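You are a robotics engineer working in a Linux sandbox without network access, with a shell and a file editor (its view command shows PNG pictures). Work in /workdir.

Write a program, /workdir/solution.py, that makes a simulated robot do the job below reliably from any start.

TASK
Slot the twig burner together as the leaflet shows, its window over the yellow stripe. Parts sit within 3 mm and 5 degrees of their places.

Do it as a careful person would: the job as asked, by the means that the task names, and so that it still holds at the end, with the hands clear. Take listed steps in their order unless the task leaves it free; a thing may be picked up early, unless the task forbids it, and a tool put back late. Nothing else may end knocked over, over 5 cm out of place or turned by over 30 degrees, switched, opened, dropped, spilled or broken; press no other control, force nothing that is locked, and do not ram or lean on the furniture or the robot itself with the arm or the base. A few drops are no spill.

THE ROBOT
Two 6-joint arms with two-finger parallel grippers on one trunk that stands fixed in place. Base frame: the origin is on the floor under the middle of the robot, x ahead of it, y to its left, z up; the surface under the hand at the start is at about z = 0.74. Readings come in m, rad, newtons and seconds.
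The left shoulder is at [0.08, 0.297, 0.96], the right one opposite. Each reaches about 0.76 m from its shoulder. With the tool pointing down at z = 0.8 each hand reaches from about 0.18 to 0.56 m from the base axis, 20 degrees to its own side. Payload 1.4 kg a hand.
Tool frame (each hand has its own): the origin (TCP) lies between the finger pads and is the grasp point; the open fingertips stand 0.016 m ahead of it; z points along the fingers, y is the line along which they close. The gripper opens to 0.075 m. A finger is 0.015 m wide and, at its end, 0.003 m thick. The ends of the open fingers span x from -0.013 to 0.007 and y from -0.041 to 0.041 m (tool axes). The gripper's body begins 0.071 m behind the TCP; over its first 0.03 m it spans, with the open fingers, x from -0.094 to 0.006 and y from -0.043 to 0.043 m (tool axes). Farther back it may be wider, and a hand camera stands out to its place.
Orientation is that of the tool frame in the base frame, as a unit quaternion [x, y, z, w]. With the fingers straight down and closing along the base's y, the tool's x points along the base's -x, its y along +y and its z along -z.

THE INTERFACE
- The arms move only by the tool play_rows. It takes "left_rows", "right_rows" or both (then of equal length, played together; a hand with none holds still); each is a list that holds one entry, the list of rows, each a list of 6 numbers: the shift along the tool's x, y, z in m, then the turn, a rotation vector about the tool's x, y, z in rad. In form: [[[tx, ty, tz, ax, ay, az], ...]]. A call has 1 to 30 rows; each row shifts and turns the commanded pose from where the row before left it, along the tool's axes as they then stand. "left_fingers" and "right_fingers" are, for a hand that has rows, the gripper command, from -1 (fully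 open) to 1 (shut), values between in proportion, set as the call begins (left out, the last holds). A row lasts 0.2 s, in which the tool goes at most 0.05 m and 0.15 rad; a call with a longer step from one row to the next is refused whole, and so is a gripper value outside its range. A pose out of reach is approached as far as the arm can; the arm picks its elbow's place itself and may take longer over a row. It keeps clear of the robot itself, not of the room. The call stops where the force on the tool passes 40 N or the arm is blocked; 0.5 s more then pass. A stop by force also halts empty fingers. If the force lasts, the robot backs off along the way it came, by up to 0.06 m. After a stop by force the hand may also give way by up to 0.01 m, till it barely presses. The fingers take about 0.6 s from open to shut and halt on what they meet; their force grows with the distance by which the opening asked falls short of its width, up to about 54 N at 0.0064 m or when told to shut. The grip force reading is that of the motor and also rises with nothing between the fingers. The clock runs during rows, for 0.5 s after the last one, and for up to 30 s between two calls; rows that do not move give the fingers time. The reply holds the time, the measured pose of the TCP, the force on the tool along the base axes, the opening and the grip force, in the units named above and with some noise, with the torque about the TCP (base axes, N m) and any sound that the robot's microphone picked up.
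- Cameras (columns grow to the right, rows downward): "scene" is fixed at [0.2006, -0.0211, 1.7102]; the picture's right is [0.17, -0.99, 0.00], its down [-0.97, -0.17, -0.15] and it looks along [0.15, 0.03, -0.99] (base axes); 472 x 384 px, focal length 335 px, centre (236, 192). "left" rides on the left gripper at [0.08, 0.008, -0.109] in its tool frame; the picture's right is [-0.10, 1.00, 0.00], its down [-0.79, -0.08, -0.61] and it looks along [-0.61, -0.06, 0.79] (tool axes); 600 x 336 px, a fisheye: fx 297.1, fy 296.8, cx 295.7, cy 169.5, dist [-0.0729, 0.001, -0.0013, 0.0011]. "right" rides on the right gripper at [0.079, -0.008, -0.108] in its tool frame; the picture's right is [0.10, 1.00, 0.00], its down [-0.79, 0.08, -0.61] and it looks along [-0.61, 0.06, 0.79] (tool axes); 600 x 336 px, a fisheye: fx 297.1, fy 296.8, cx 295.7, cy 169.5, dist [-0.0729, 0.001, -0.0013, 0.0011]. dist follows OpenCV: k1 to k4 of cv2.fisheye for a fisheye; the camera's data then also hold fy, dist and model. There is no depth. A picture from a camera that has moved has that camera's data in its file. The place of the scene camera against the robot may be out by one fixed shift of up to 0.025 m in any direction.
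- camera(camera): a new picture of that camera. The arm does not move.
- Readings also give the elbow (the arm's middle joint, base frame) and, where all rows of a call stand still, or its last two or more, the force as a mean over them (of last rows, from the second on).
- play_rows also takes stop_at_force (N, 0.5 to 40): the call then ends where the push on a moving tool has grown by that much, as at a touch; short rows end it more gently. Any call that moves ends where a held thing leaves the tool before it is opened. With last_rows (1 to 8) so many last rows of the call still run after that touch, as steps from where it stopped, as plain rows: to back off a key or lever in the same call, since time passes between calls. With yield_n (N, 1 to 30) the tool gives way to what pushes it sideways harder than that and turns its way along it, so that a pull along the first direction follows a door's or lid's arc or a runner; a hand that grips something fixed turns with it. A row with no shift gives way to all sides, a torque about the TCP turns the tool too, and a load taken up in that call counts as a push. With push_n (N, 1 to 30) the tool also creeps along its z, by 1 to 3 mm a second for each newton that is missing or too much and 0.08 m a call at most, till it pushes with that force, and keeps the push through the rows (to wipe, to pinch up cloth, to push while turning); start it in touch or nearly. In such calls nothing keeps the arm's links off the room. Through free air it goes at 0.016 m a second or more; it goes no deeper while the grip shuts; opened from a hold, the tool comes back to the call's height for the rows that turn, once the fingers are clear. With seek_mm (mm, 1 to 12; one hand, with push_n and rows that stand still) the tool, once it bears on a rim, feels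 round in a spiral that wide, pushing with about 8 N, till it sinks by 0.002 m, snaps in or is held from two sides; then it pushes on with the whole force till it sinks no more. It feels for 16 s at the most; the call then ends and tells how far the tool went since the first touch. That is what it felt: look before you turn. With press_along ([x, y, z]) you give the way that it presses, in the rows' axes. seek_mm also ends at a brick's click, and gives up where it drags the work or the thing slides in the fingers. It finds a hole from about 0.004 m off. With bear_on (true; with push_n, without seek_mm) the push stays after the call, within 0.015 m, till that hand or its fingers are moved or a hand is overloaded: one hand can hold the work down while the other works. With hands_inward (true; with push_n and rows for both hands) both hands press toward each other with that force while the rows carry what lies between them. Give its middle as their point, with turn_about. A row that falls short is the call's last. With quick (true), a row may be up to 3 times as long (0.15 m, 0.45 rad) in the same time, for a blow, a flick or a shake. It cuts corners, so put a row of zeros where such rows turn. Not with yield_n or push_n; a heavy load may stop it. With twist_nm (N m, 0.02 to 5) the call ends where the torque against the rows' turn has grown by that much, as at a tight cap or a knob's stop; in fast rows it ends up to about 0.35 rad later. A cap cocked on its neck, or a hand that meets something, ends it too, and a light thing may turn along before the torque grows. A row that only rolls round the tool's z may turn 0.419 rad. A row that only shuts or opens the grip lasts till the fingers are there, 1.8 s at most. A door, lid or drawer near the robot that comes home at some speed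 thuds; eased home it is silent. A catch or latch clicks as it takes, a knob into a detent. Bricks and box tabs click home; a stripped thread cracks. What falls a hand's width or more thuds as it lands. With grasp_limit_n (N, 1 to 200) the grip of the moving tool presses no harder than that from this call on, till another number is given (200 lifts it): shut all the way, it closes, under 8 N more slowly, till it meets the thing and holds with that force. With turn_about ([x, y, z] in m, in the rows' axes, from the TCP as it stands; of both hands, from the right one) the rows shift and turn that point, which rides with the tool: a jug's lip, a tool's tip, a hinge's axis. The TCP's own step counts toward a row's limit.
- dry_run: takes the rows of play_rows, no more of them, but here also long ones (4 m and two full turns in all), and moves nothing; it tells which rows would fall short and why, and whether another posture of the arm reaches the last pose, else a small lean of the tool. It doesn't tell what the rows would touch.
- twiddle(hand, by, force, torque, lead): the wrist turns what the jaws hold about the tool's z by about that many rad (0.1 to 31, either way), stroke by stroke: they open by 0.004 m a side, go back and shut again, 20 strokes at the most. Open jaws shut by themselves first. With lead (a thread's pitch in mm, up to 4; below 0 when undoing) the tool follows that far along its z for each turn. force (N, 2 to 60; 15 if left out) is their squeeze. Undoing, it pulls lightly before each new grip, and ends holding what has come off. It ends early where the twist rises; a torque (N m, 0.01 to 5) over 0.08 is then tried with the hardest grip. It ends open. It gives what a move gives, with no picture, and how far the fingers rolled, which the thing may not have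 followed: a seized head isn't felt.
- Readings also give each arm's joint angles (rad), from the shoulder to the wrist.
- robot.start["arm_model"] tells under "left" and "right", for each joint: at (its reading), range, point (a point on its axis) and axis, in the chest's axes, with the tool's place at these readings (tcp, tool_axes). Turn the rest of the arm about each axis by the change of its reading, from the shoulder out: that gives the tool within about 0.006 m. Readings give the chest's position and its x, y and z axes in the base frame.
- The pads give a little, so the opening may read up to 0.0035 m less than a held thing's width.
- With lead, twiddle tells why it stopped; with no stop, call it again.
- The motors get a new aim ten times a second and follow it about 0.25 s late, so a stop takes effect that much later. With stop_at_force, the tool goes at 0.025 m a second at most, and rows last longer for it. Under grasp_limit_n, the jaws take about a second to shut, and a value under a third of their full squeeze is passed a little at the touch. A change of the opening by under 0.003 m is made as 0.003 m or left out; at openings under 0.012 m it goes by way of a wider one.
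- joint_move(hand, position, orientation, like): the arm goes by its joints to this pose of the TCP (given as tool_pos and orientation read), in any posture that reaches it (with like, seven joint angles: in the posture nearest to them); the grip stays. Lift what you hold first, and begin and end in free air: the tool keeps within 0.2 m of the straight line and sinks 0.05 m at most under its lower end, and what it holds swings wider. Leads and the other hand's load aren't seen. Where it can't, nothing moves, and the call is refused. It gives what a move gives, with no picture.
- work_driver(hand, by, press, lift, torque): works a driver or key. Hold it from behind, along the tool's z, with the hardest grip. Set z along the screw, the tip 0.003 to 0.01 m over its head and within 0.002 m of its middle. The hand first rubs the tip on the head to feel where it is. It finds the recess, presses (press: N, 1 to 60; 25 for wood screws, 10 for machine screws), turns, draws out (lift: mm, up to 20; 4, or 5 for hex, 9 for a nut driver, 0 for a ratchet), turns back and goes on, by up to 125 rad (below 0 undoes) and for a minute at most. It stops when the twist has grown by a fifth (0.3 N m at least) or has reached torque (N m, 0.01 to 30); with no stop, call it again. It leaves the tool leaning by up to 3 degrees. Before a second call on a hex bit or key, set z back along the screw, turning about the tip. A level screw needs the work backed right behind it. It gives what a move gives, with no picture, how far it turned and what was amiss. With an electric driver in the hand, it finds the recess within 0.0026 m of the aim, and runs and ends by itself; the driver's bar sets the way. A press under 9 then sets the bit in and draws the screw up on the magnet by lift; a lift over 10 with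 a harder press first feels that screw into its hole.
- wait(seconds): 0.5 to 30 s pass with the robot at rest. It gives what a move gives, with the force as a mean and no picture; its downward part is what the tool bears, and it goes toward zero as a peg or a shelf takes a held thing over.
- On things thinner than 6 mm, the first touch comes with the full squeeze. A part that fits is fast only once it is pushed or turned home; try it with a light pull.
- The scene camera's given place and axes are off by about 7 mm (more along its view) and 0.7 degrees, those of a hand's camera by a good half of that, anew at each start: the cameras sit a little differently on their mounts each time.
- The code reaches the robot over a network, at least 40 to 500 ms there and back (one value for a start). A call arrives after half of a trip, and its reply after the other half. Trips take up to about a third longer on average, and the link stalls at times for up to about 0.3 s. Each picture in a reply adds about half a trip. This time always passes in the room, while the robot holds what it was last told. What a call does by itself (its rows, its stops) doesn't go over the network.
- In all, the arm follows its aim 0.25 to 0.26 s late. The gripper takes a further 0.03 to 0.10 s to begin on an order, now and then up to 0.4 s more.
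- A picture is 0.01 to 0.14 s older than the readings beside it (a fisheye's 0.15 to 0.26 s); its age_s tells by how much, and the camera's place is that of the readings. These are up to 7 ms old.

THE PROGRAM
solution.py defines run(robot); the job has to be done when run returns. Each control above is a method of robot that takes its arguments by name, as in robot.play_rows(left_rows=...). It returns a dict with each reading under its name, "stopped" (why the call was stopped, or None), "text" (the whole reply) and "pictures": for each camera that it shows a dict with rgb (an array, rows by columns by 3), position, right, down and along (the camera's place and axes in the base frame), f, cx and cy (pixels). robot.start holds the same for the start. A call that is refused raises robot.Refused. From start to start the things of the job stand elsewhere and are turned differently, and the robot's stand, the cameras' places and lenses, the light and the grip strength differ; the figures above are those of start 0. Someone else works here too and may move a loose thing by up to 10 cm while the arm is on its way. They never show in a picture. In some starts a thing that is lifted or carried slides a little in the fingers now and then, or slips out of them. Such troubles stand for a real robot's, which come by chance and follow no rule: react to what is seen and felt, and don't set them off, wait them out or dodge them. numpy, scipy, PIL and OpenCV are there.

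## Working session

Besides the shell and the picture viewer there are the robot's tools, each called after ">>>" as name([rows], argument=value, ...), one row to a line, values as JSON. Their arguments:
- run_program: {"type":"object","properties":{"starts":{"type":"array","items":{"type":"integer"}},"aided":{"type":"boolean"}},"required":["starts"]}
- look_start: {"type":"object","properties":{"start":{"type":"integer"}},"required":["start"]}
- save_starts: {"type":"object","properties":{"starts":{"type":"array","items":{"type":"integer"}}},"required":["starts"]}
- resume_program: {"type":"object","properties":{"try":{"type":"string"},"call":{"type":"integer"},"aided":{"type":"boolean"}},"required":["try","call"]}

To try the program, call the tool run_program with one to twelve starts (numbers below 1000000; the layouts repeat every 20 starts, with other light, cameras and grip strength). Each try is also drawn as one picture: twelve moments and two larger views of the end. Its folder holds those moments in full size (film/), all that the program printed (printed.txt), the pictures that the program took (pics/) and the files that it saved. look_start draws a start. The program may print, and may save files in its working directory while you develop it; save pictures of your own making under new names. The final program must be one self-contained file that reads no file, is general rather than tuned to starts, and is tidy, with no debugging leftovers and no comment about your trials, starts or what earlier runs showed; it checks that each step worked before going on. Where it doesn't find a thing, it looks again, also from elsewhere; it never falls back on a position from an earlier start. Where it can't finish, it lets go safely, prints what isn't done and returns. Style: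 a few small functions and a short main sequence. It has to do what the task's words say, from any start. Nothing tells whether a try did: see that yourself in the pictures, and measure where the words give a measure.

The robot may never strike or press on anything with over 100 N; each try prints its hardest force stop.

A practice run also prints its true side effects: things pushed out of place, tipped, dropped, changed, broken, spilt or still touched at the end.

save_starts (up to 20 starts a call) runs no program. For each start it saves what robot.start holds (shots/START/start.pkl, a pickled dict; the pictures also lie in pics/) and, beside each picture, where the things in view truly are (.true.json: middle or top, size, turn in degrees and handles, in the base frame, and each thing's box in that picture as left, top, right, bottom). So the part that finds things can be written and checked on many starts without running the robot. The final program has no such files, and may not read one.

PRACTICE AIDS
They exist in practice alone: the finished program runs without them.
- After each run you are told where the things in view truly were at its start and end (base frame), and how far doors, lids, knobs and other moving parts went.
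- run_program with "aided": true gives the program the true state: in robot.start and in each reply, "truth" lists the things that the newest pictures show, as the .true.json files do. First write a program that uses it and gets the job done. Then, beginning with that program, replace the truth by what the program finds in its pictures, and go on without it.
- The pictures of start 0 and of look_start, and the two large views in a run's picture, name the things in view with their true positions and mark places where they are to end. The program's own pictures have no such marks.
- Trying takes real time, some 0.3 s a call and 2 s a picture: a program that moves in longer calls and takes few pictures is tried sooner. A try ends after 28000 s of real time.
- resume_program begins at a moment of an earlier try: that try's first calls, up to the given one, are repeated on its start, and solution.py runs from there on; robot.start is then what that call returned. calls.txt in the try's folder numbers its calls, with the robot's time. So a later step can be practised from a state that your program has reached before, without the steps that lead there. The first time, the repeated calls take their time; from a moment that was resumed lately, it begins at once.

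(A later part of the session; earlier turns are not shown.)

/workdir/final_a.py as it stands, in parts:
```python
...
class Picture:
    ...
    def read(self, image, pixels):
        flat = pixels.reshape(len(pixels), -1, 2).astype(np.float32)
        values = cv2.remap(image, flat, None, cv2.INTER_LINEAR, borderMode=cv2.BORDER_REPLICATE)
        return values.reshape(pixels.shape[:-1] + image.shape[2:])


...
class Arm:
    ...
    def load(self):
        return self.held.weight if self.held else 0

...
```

```bash
cd /workdir && python3 - <<'E'
import glob,os,re,json
from PIL import Image, ImageDraw
import numpy as np
# list the hand pictures per try, to find those taken with all four walls up and no flue top
for s in (208,):
    d=f'runs/058_start{s}'
    fs=sorted(glob.glob(d+'/pics/*.png'))
    print(len(fs), [os.path.basename(f)[:-4] for f in fs][-70:])
    print(sorted(os.listdir(d+'/film')))
    print(open(fs[-1][:-4]+'.json').read()[:600])
E
ls runs/058_start208/pics | grep -c true
```

```text
151 ['309_left', '312_left', '314_left', '318_left', '320_left', '323_right', '324_left', '336_right', '337_left', '339_right', '340_left', '349_left', '350_right', '354_right', '355_left', '358_left', '360_left', '367_left', '371_left', '376_left', '378_left', '380_right', '381_left', '394_right', '395_left', '398_right', '399_left', '406_left', '407_right', '411_right', '412_left', '415_left', '419_right', '421_right', '423_right', '425_right', '429_right', '431_right', '433_left', '434_right', '446_right', '447_left', '451_left', '452_right', '456_left', '458_left', '461_left', '465_left', '471_left', '473_left', '475_right', '476_left', '485_left', '486_right', '490_right', '491_left', '495_left', '497_left', '501_left', '504_left', '508_left', '510_left', '512_right',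 '513_left', '527_left', '528_right', '532_right', '533_left', '536_left', '539_right']
['00_0s.png', '01_6s.png', '02_54s.png', '03_87s.png', '04_130s.png', '05_169s.png', '06_237s.png', '07_294s.png', '08_406s.png', '09_506s.png', '10_662s.png', '11_727s.png']
{"position": [0.2532, -0.0322, 0.9917], "right": [-0.5685, 0.8211, -0.0503], "down": [0.3849, 0.3196, 0.8659], "along": [0.727, 0.4729, -0.4978], "f": 297.1, "cx": 295.7, "cy": 169.5, "fy": 296.8, "dist": [-0.0729, 0.001, -0.0013, 0.0011], "model": "fisheye", "age_s": 0.172}
0
```

```bash
cd /workdir && cat > check_liners.py <<'E'
import glob,os,json,sys
from PIL import Image, ImageDraw
import numpy as np, cv2
feet={207:(.475,.025),208:(.425,.075),209:(.425,.025),210:(.475,.075),211:(.425,.075),212:(.425,.075),213:(.475,.125),214:(.375,.025),215:(.375,.025),216:(.475,.025),217:(.425,.025),218:(.425,.075)}
def proj(c,p):
    q=np.array([c['right'],c['down'],c['along']])@(np.array(p)-c['position'])
    r=np.hypot(q[0],q[1]);t=np.arctan2(r,q[2]);k=c['dist']
    td=t*(1+k[0]*t**2+k[1]*t**4+k[2]*t**6+k[3]*t**8)
    return c['cx']+c['f']*td*q[0]/r,c['cy']+c['fy']*td*q[1]/r,np.linalg.norm(q)
out=Image.new('RGB',(4*300,3*300))
for i,(s,(x,y)) in enumerate(feet.items()):
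    d=f'runs/058_start{s}/pics'
    fs=[f for f in sorted(glob.glob(d+'/*.png')) if 'scene' not in f]
    best=None
    for f in fs[len(fs)//2:]:
        c=json.load(open(f[:-4]+'.json'))
        u,v,r=proj(c,(x,y,0.85))
        if not(60<u<540 and 40<v<290) or r>0.3: continue
        h=int(297*0.06/r)
        im=Image.open(f).convert('RGB')
        crop=im.crop((int(u-h),int(v-h),int(u+h),int(v+h)))
        hsv=cv2.cvtColor(np.array(crop),cv2.COLOR_RGB2HSV).astype(int)
        m=(hsv[...,0]>15)&(hsv[...,0]<32)&(hsv[...,1]>45)&(hsv[...,1]<135)&(hsv[...,2]>110)
        steep=(c['position'][2]-0.85)/r
        if m.mean()>0.035 and steep>0.6:
            h=int(h*1.4)
            best=(f,im.crop((int(u-h),int(v-h),int(u+h),int(v+h))))
    if best:
        t=best[1].resize((300,300),Image.LANCZOS)
        ImageDraw.Draw(t).text((4,4),f'{s} {os.path.basename(best[0])}',fill='yellow')
        out.paste(t,((i%4)*300,(i//4)*300))
out.save('view/a.png')
E
python3 check_liners.py
```

```text
(no output)
```

View /workdir/view/a.png

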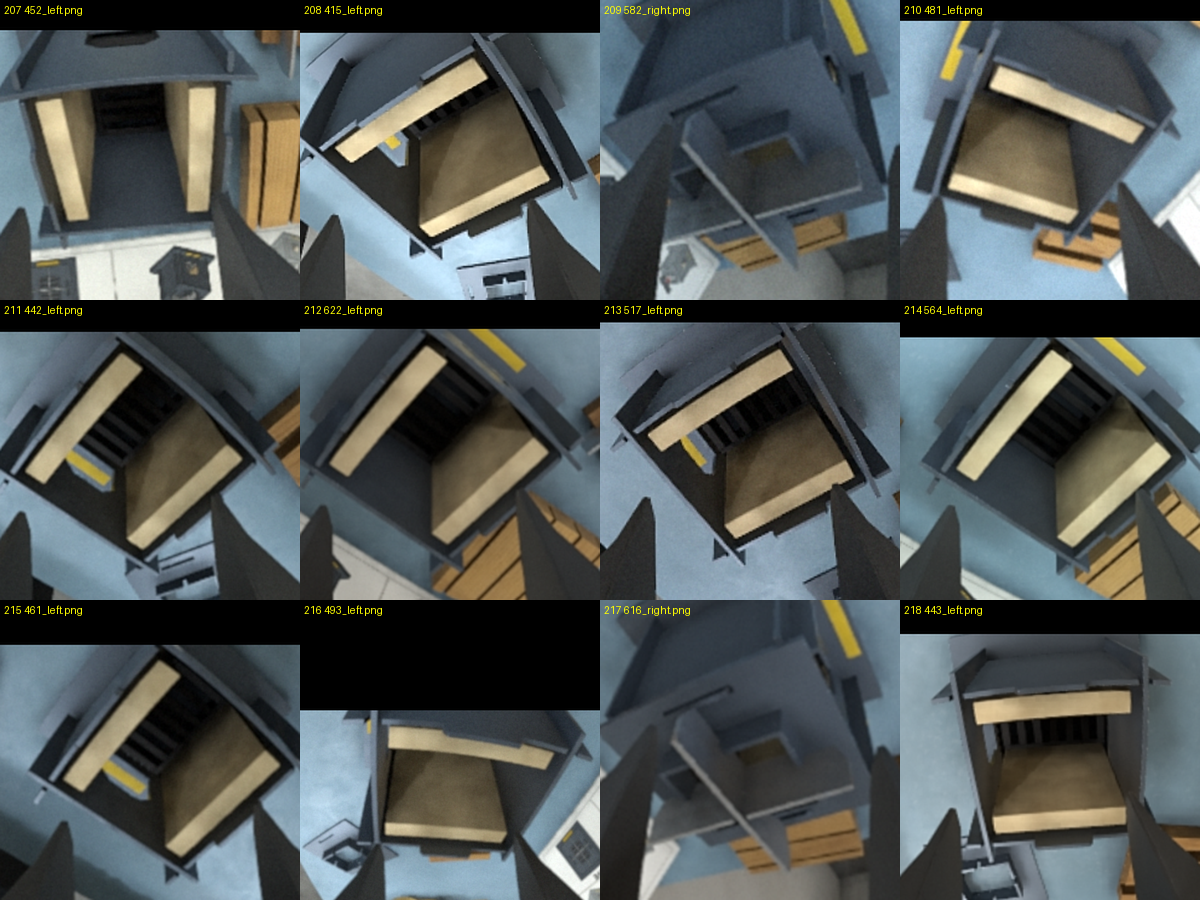

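```bash
cd /workdir && cat > check_liners2.py <<'E'
import glob,os,json,sys
from PIL import Image, ImageDraw
import numpy as np, cv2
exec(open('check_liners.py').read().split('out=')[0])
feet20={k%20:v for k,v in feet.items()}
def foot_of(s):
    if s%20 in feet20: return feet20[s%20]
    for f in glob.glob('shots/*/pics/*.true.json')+glob.glob('shots/*/*.true.json'):
        n=int(f.split('/')[1])
        if n%20==s%20:
            t=json.load(open(f))
            t=t if isinstance(t,list) else t.get('things',t)
            for e in t:
                if 'foot' in str(e.get('name','')): return tuple(e.get('middle')[:2])
runs=[f'runs/058_start209']+[f'runs/056_start{s}' for s in range(195,207)]
out=Image.new('RGB',(5*250,3*250))
for i,d in enumerate(runs):
    s=int(d[-3:]); x,y=foot_of(s)
    fs=[f for f in sorted(glob.glob(d+'/pics/*.png')) if 'scene' not in f]
    best=None
    for f in fs[len(fs)//2:]:
        c=json.load(open(f[:-4]+'.json'))
        u,v,r=proj(c,(x,y,0.85))
        if not(60<u<540 and 40<v<290) or r>0.3: continue
        h=int(297*0.045/r)
        im=Image.open(f).convert('RGB')
        crop=im.crop((int(u-h),int(v-h),int(u+h),int(v+h)))
        hsv=cv2.cvtColor(np.array(crop),cv2.COLOR_RGB2HSV).astype(int)
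        m=(hsv[...,0]>12)&(hsv[...,0]<35)&(hsv[...,1]>30)&(hsv[...,1]<115)&(hsv[...,2]>130)
        steep=(c['position'][2]-0.85)/r
        if m.mean()>0.05 and steep>0.6:
            h=int(h*1.9)
            best=(f,im.crop((int(u-h),int(v-h),int(u+h),int(v+h))))
    if best:
        t=best[1].resize((250,250),Image.LANCZOS)
        ImageDraw.Draw(t).text((4,4),f'{s} {os.path.basename(best[0])}',fill='yellow')
        out.paste(t,((i%5)*250,(i//5)*250))
out.save('view/a.png')
E
python3 check_liners2.py; cmp solution.py runs/058_start218/solution.py && cmp solution.py runs/056_start195/solution.py && echo same; python3 lint.py solution.py 2>&1 | tail -5; grep -nE "open\(|pickle|truth|imwrite|\.save\(" solution.py; grep -n "print(" solution.py
```

```text
same
unused globals ['run']
unread attrs set()
no doc ['inverse', 'raised', 'stepped', 'unit', 'rectangle', 'block', 'sheet', 'foot_shape', 'grate_shape', 'flue_shape', 'comb_shape']
1820:            print(f'Setback: {trouble}.')
1825:            print(f'Not done: the {part.name} is not in its place.')Traceback (most recent call last):
  File "/workdir/check_liners2.py", line 18, in <module>
    s=int(d[-3:]); x,y=foot_of(s)
                       ~~~~~~~^^^
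  File "/workdir/check_liners2.py", line 14, in foot_of
    if 'foot' in str(e.get('name','')): return tuple(e.get('middle')[:2])
                                                     ~~~~~~~~~~~~~~~^^^^
TypeError: 'NoneType' object is not subscriptable
```

View /workdir/view/a.png

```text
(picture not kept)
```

```bash
cd /workdir && sed -i "s/if 'foot' in str(e.get('name','')): return/if e.get('name')=='burner foot plate' and e.get('middle'): return/" check_liners2.py && python3 check_liners2.py && echo ok
```

```text
Traceback (most recent call last):
  File "/workdir/check_liners2.py", line 18, in <module>
    s=int(d[-3:]); x,y=foot_of(s)
                   ^^^
TypeError: cannot unpack non-iterable NoneType object
```

```bash
cd /workdir && python3 - <<'E'
import glob,json
f=sorted(glob.glob('shots/*/**/*.true.json',recursive=True))
print(len(f),f[:2])
print(open(f[0]).read()[:900])
import collections
names=collections.Counter()
for g in f:
    t=json.load(open(g))
    t=t if isinstance(t,list) else t.get('things',t)
    for e in t:
        if 'foot' in str(e): names[(int(g.split('/')[1])%20,e.get('name'),str(e.get('middle')))]+=1
for k in sorted(names,key=str): print(k,names[k])
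E
```

```text
240 ['shots/0/pics/000_left.true.json', 'shots/0/pics/000_right.true.json']
{"time_s": 0.0, "things": [{"name": "side plate", "centre": [0.443, 0.311, 0.808], "size": [0.124, 0.003, 0.124], "yaw": -1.0, "tilt": 0, "foot_top_z": [0.746, 0.87], "box": [349, 62, 381, 219]}, {"name": "side plate", "centre": [0.442, 0.275, 0.808], "size": [0.124, 0.003, 0.124], "yaw": -1.0, "tilt": 0, "foot_top_z": [0.746, 0.87], "box": [320, 63, 335, 221]}, {"name": "plain plate", "centre": [0.442, 0.239, 0.801], "size": [0.124, 0.003, 0.11], "yaw": -1.0, "tilt": 0, "foot_top_z": [0.746, 0.856], "box": [282, 64, 297, 217]}, {"name": "window plate", "centre": [0.441, 0.203, 0.801], "size": [0.124, 0.003, 0.11], "yaw": -1.0, "tilt": 0, "foot_top_z": [0.746, 0.856], "box": [235, 66, 269, 220]}, {"name": "fire grate", "centre": [0.233, -0.049, 0.752], "size": [0.052, 0.082, 0.024], "yaw": -4.0, "tilt": 0, "foot_top_z": [0.74, 0.764], "box": [30, -26, 108, 48]}, {"name": "firebrick liner
(0, 'bar comb', 'None') 12
(0, 'burner foot plate', 'None') 12
(0, 'fire grate', 'None') 12
(0, 'firebrick liner', 'None') 24
(0, 'flue top', 'None') 12
(0, 'leaflet', 'None') 12
(0, 'liner comb', 'None') 12
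(0, 'lower pot bar', 'None') 12
(0, 'plain plate', 'None') 12
(0, 'plate comb', 'None') 12
(0, 'side plate', 'None') 24
(0, 'upper pot bar', 'None') 12
(0, 'window plate', 'None') 12
(1, 'bar comb', 'None') 12
(1, 'burner foot plate', 'None') 12
(1, 'fire grate', 'None') 12
(1, 'firebrick liner', 'None') 24
(1, 'flue top', 'None') 12
(1, 'leaflet', 'None') 12
(1, 'liner comb', 'None') 12
(1, 'lower pot bar', 'None') 12
(1, 'plain plate', 'None') 12
(1, 'plate comb', 'None') 12
(1, 'side plate', 'None') 24
(1, 'upper pot bar', 'None') 12
(1, 'window plate', 'None') 12
(10, 'bar comb', 'None') 12
(10, 'burner foot plate', 'None') 9
(10, 'fire grate', 'None') 12
(10, 'firebrick liner', 'None') 24
(10, 'flue top', 'None') 12
(10, 'lower pot bar', 'None') 12
(10, 'plain plate', 'None') 12
(10, 'plate comb', 'None') 9
(10, 'side plate', 'None') 24
(10, 'upper pot bar', 'None') 12
(10, 'window plate', 'None') 12
(11, 'bar comb', 'None') 12
(11, 'burner foot plate', 'None') 9
(11, 'fire grate', 'None') 12
(11, 'firebrick liner', 'None') 24
(11, 'flue top', 'None') 12
(11, 'leaflet', 'None') 9
(11, 'liner comb', 'None') 9
(11, 'lower pot bar', 'None') 12
(11, 'plain plate', 'None') 12
(11, 'plate comb', 'None') 9
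(11, 'side plate', 'None') 24
(11, 'upper pot bar', 'None') 12
(11, 'window plate', 'None') 12
(12, 'bar comb', 'None') 12
(12, 'burner foot plate', 'None') 12
(12, 'fire grate', 'None') 12
(12, 'firebrick liner', 'None') 24
(12, 'flue top', 'None') 12
(12, 'leaflet', 'None') 6
(12, 'liner comb', 'None') 12
(12, 'lower pot bar', 'None') 12
(12, 'plain plate', 'None') 12
(12, 'plate comb', 'None') 12
(12, 'side plate', 'None') 24
(12, 'upper pot bar', 'None') 12
(12, 'window plate', 'None') 12
(13, 'bar comb', 'None') 12
(13, 'burner foot plate', 'None') 12
(13, 'fire grate', 'None') 12
(13, 'firebrick liner', 'None') 24
(13, 'flue top', 'None') 12
(13, 'liner comb', 'None') 3
(13, 'lower pot bar', 'None') 12
(13, 'plain plate', 'None') 12
(13, 'plate comb', 'None') 12
(13, 'side plate', 'None') 24
(13, 'upper pot bar', 'None') 12
(13, 'window plate', 'None') 12
(14, 'bar comb', 'None') 12
(14, 'burner foot plate', 'None') 12
(14, 'fire grate', 'None') 12
(14, 'firebrick liner', 'None') 24
(14, 'flue top', 'None') 12
(14, 'leaflet', 'None') 12
(14, 'liner comb', 'None') 12
(14, 'lower pot bar', 'None') 12
(14, 'plain plate', 'None') 12
(14, 'plate comb', 'None') 12
(14, 'side plate', 'None') 24
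(14, 'upper pot bar', 'None') 12
(14, 'window plate', 'None') 12
(15, 'bar comb', 'None') 12
(15, 'burner foot plate', 'None') 12
(15, 'fire grate', 'None') 12
(15, 'firebrick liner', 'None') 24
(15, 'flue top', 'None') 12
(15, 'leaflet', 'None') 12
(15, 'liner comb', 'None') 12
(15, 'lower pot bar', 'None') 12
(15, 'plain plate', 'None') 12
(15, 'plate comb', 'None') 12
(15, 'side plate', 'None') 24
(15, 'upper pot bar', 'None') 12
(15, 'window plate', 'None') 12
(16, 'bar comb', 'None') 12
(16, 'burner foot plate', 'None') 12
(16, 'fire grate', 'None') 12
(16, 'firebrick liner', 'None') 24
(16, 'flue top', 'None') 12
(16, 'liner comb', 'None') 12
(16, 'lower pot bar', 'None') 12
(16, 'plain plate', 'None') 12
(16, 'plate comb', 'None') 12
(16, 'side plate', 'None') 24
(16, 'upper pot bar', 'None') 12
(16, 'window plate', 'None') 12
(17, 'bar comb', 'None') 12
(17, 'burner foot plate', 'None') 12
(17, 'fire grate', 'None') 12
(17, 'firebrick liner', 'None') 24
(17, 'flue top', 'None') 12
(17, 'leaflet', 'None') 9
(17, 'liner comb', 'None') 12
(17, 'lower pot bar', 'None') 12
(17, 'plain plate', 'None') 12
(17, 'plate comb', 'None') 12
(17, 'side plate', 'None') 24
(17, 'upper pot bar', 'None') 12
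(17, 'window plate', 'None') 12
(18, 'bar comb', 'None') 12
(18, 'burner foot plate', 'None') 12
(18, 'fire grate', 'None') 12
(18, 'firebrick liner', 'None') 24
(18, 'flue top', 'None') 12
(18, 'liner comb', 'None') 12
(18, 'lower pot bar', 'None') 12
(18, 'plain plate', 'None') 12
(18, 'plate comb', 'None') 12
(18, 'side plate', 'None') 24
(18, 'upper pot bar', 'None') 12
(18, 'window plate', 'None') 12
(19, 'bar comb', 'None') 12
(19, 'burner foot plate', 'None') 12
(19, 'fire grate', 'None') 12
(19, 'firebrick liner', 'None') 24
(19, 'flue top', 'None') 12
(19, 'leaflet', 'None') 6
(19, 'liner comb', 'None') 12
(19, 'lower pot bar', 'None') 12
(19, 'plain plate', 'None') 12
(19, 'plate comb', 'None') 12
(19, 'side plate', 'None') 24
(19, 'upper pot bar', 'None') 12
(19, 'window plate', 'None') 12
(2, 'bar comb', 'None') 12
(2, 'burner foot plate', 'None') 12
(2, 'fire grate', 'None') 12
(2, 'firebrick liner', 'None') 24
(2, 'flue top', 'None') 12
(2, 'liner comb', 'None') 12
(2, 'lower pot bar', 'None') 12
(2, 'plain plate', 'None') 12
(2, 'plate comb', 'None') 12
(2, 'side plate', 'None') 24
(2, 'upper pot bar', 'None') 12
(2, 'window plate', 'None') 12
(3, 'bar comb', 'None') 12
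(3, 'burner foot plate', 'None') 12
(3, 'fire grate', 'None') 12
(3, 'firebrick liner', 'None') 24
(3, 'flue top', 'None') 12
(3, 'liner comb', 'None') 12
(3, 'lower pot bar', 'None') 12
(3, 'plain plate', 'None') 12
(3, 'plate comb', 'None') 12
(3, 'side plate', 'None') 24
(3, 'upper pot bar', 'None') 12
(3, 'window plate', 'None') 12
(4, 'bar comb', 'None') 12
(4, 'burner foot plate', 'None') 12
(4, 'fire grate', 'None') 12
(4, 'firebrick liner', 'None') 24
(4, 'flue top', 'None') 12
(4, 'leaflet', 'None') 12
(4, 'liner comb', 'None') 12
(4, 'lower pot bar', 'None') 12
(4, 'plain plate', 'None') 12
(4, 'plate comb', 'None') 12
(4, 'side plate', 'None') 24
(4, 'upper pot bar', 'None') 12
(4, 'window plate', 'None') 12
(5, 'bar comb', 'None') 12
(5, 'burner foot plate', 'None') 12
(5, 'fire grate', 'None') 12
(5, 'firebrick liner', 'None') 24
(5, 'flue top', 'None') 12
(5, 'leaflet', 'None') 12
(5, 'liner comb', 'None') 12
(5, 'lower pot bar', 'None') 12
(5, 'plain plate', 'None') 12
(5, 'plate comb', 'None') 12
(5, 'side plate', 'None') 24
(5, 'upper pot bar', 'None') 12
(5, 'window plate', 'None') 12
(6, 'bar comb', 'None') 12
(6, 'burner foot plate', 'None') 12
(6, 'fire grate', 'None') 12
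(6, 'firebrick liner', 'None') 24
(6, 'flue top', 'None') 12
(6, 'leaflet', 'None') 3
(6, 'liner comb', 'None') 9
(6, 'lower pot bar', 'None') 12
(6, 'plain plate', 'None') 12
(6, 'plate comb', 'None') 6
(6, 'side plate', 'None') 24
(6, 'upper pot bar', 'None') 12
(6, 'window plate', 'None') 12
(7, 'bar comb', 'None') 12
(7, 'burner foot plate', 'None') 9
(7, 'fire grate', 'None') 12
(7, 'firebrick liner', 'None') 24
(7, 'flue top', 'None') 12
(7, 'liner comb', 'None') 9
(7, 'lower pot bar', 'None') 12
(7, 'plain plate', 'None') 12
(7, 'plate comb', 'None') 9
(7, 'side plate', 'None') 24
(7, 'upper pot bar', 'None') 12
(7, 'window plate', 'None') 12
(8, 'bar comb', 'None') 12
(8, 'burner foot plate', 'None') 9
(8, 'fire grate', 'None') 12
(8, 'firebrick liner', 'None') 24
(8, 'flue top', 'None') 12
(8, 'liner comb', 'None') 12
(8, 'lower pot bar', 'None') 12
(8, 'plain plate', 'None') 12
(8, 'plate comb', 'None') 9
(8, 'side plate', 'None') 24
(8, 'upper pot bar', 'None') 12
(8, 'window plate', 'None') 12
(9, 'bar comb', 'None') 12
(9, 'burner foot plate', 'None') 12
(9, 'fire grate', 'None') 12
(9, 'firebrick liner', 'None') 24
(9, 'flue top', 'None') 12
(9, 'leaflet', 'None') 12
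(9, 'liner comb', 'None') 12
(9, 'lower pot bar', 'None') 12
(9, 'plain plate', 'None') 12
(9, 'plate comb', 'None') 12
(9, 'side plate', 'None') 24
(9, 'upper pot bar', 'None') 12
(9, 'window plate', 'None') 12
```

```bash
cd /workdir && sed -i "s/e.get('middle')/e.get('centre')/g" check_liners2.py && python3 check_liners2.py && echo ok
```

```text
ok
```

View /workdir/view/a.png

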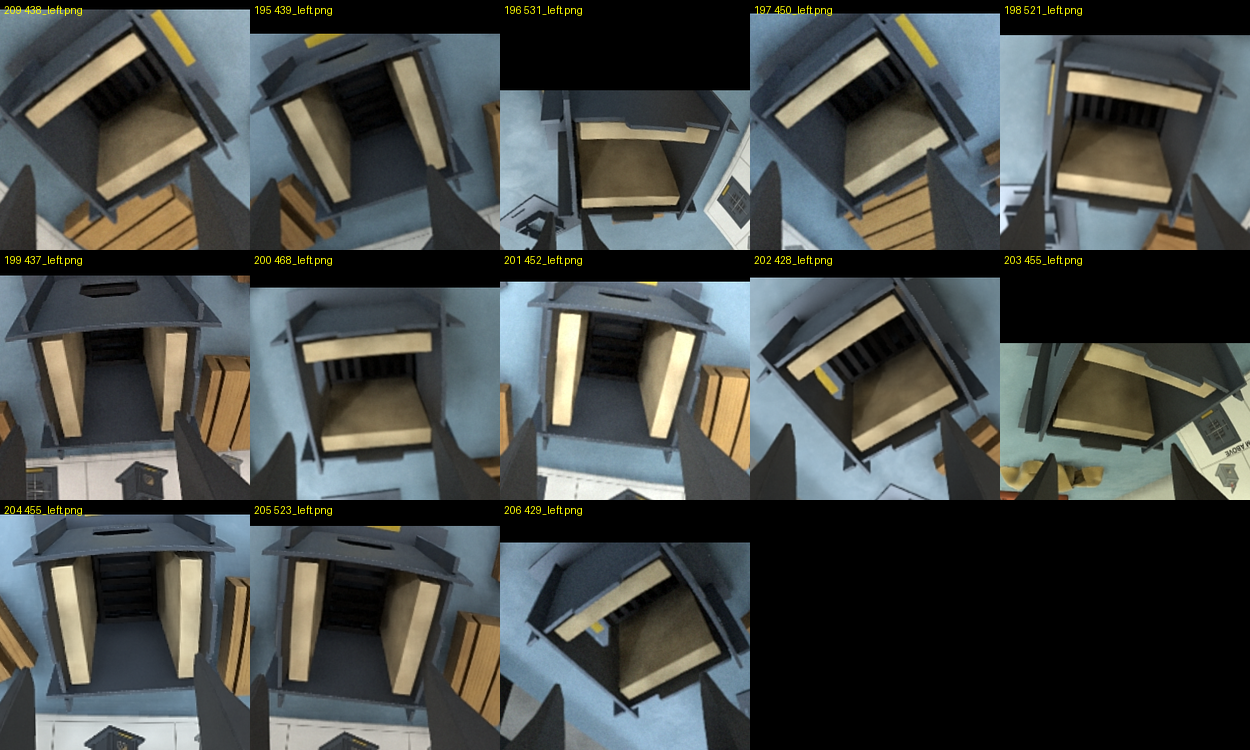

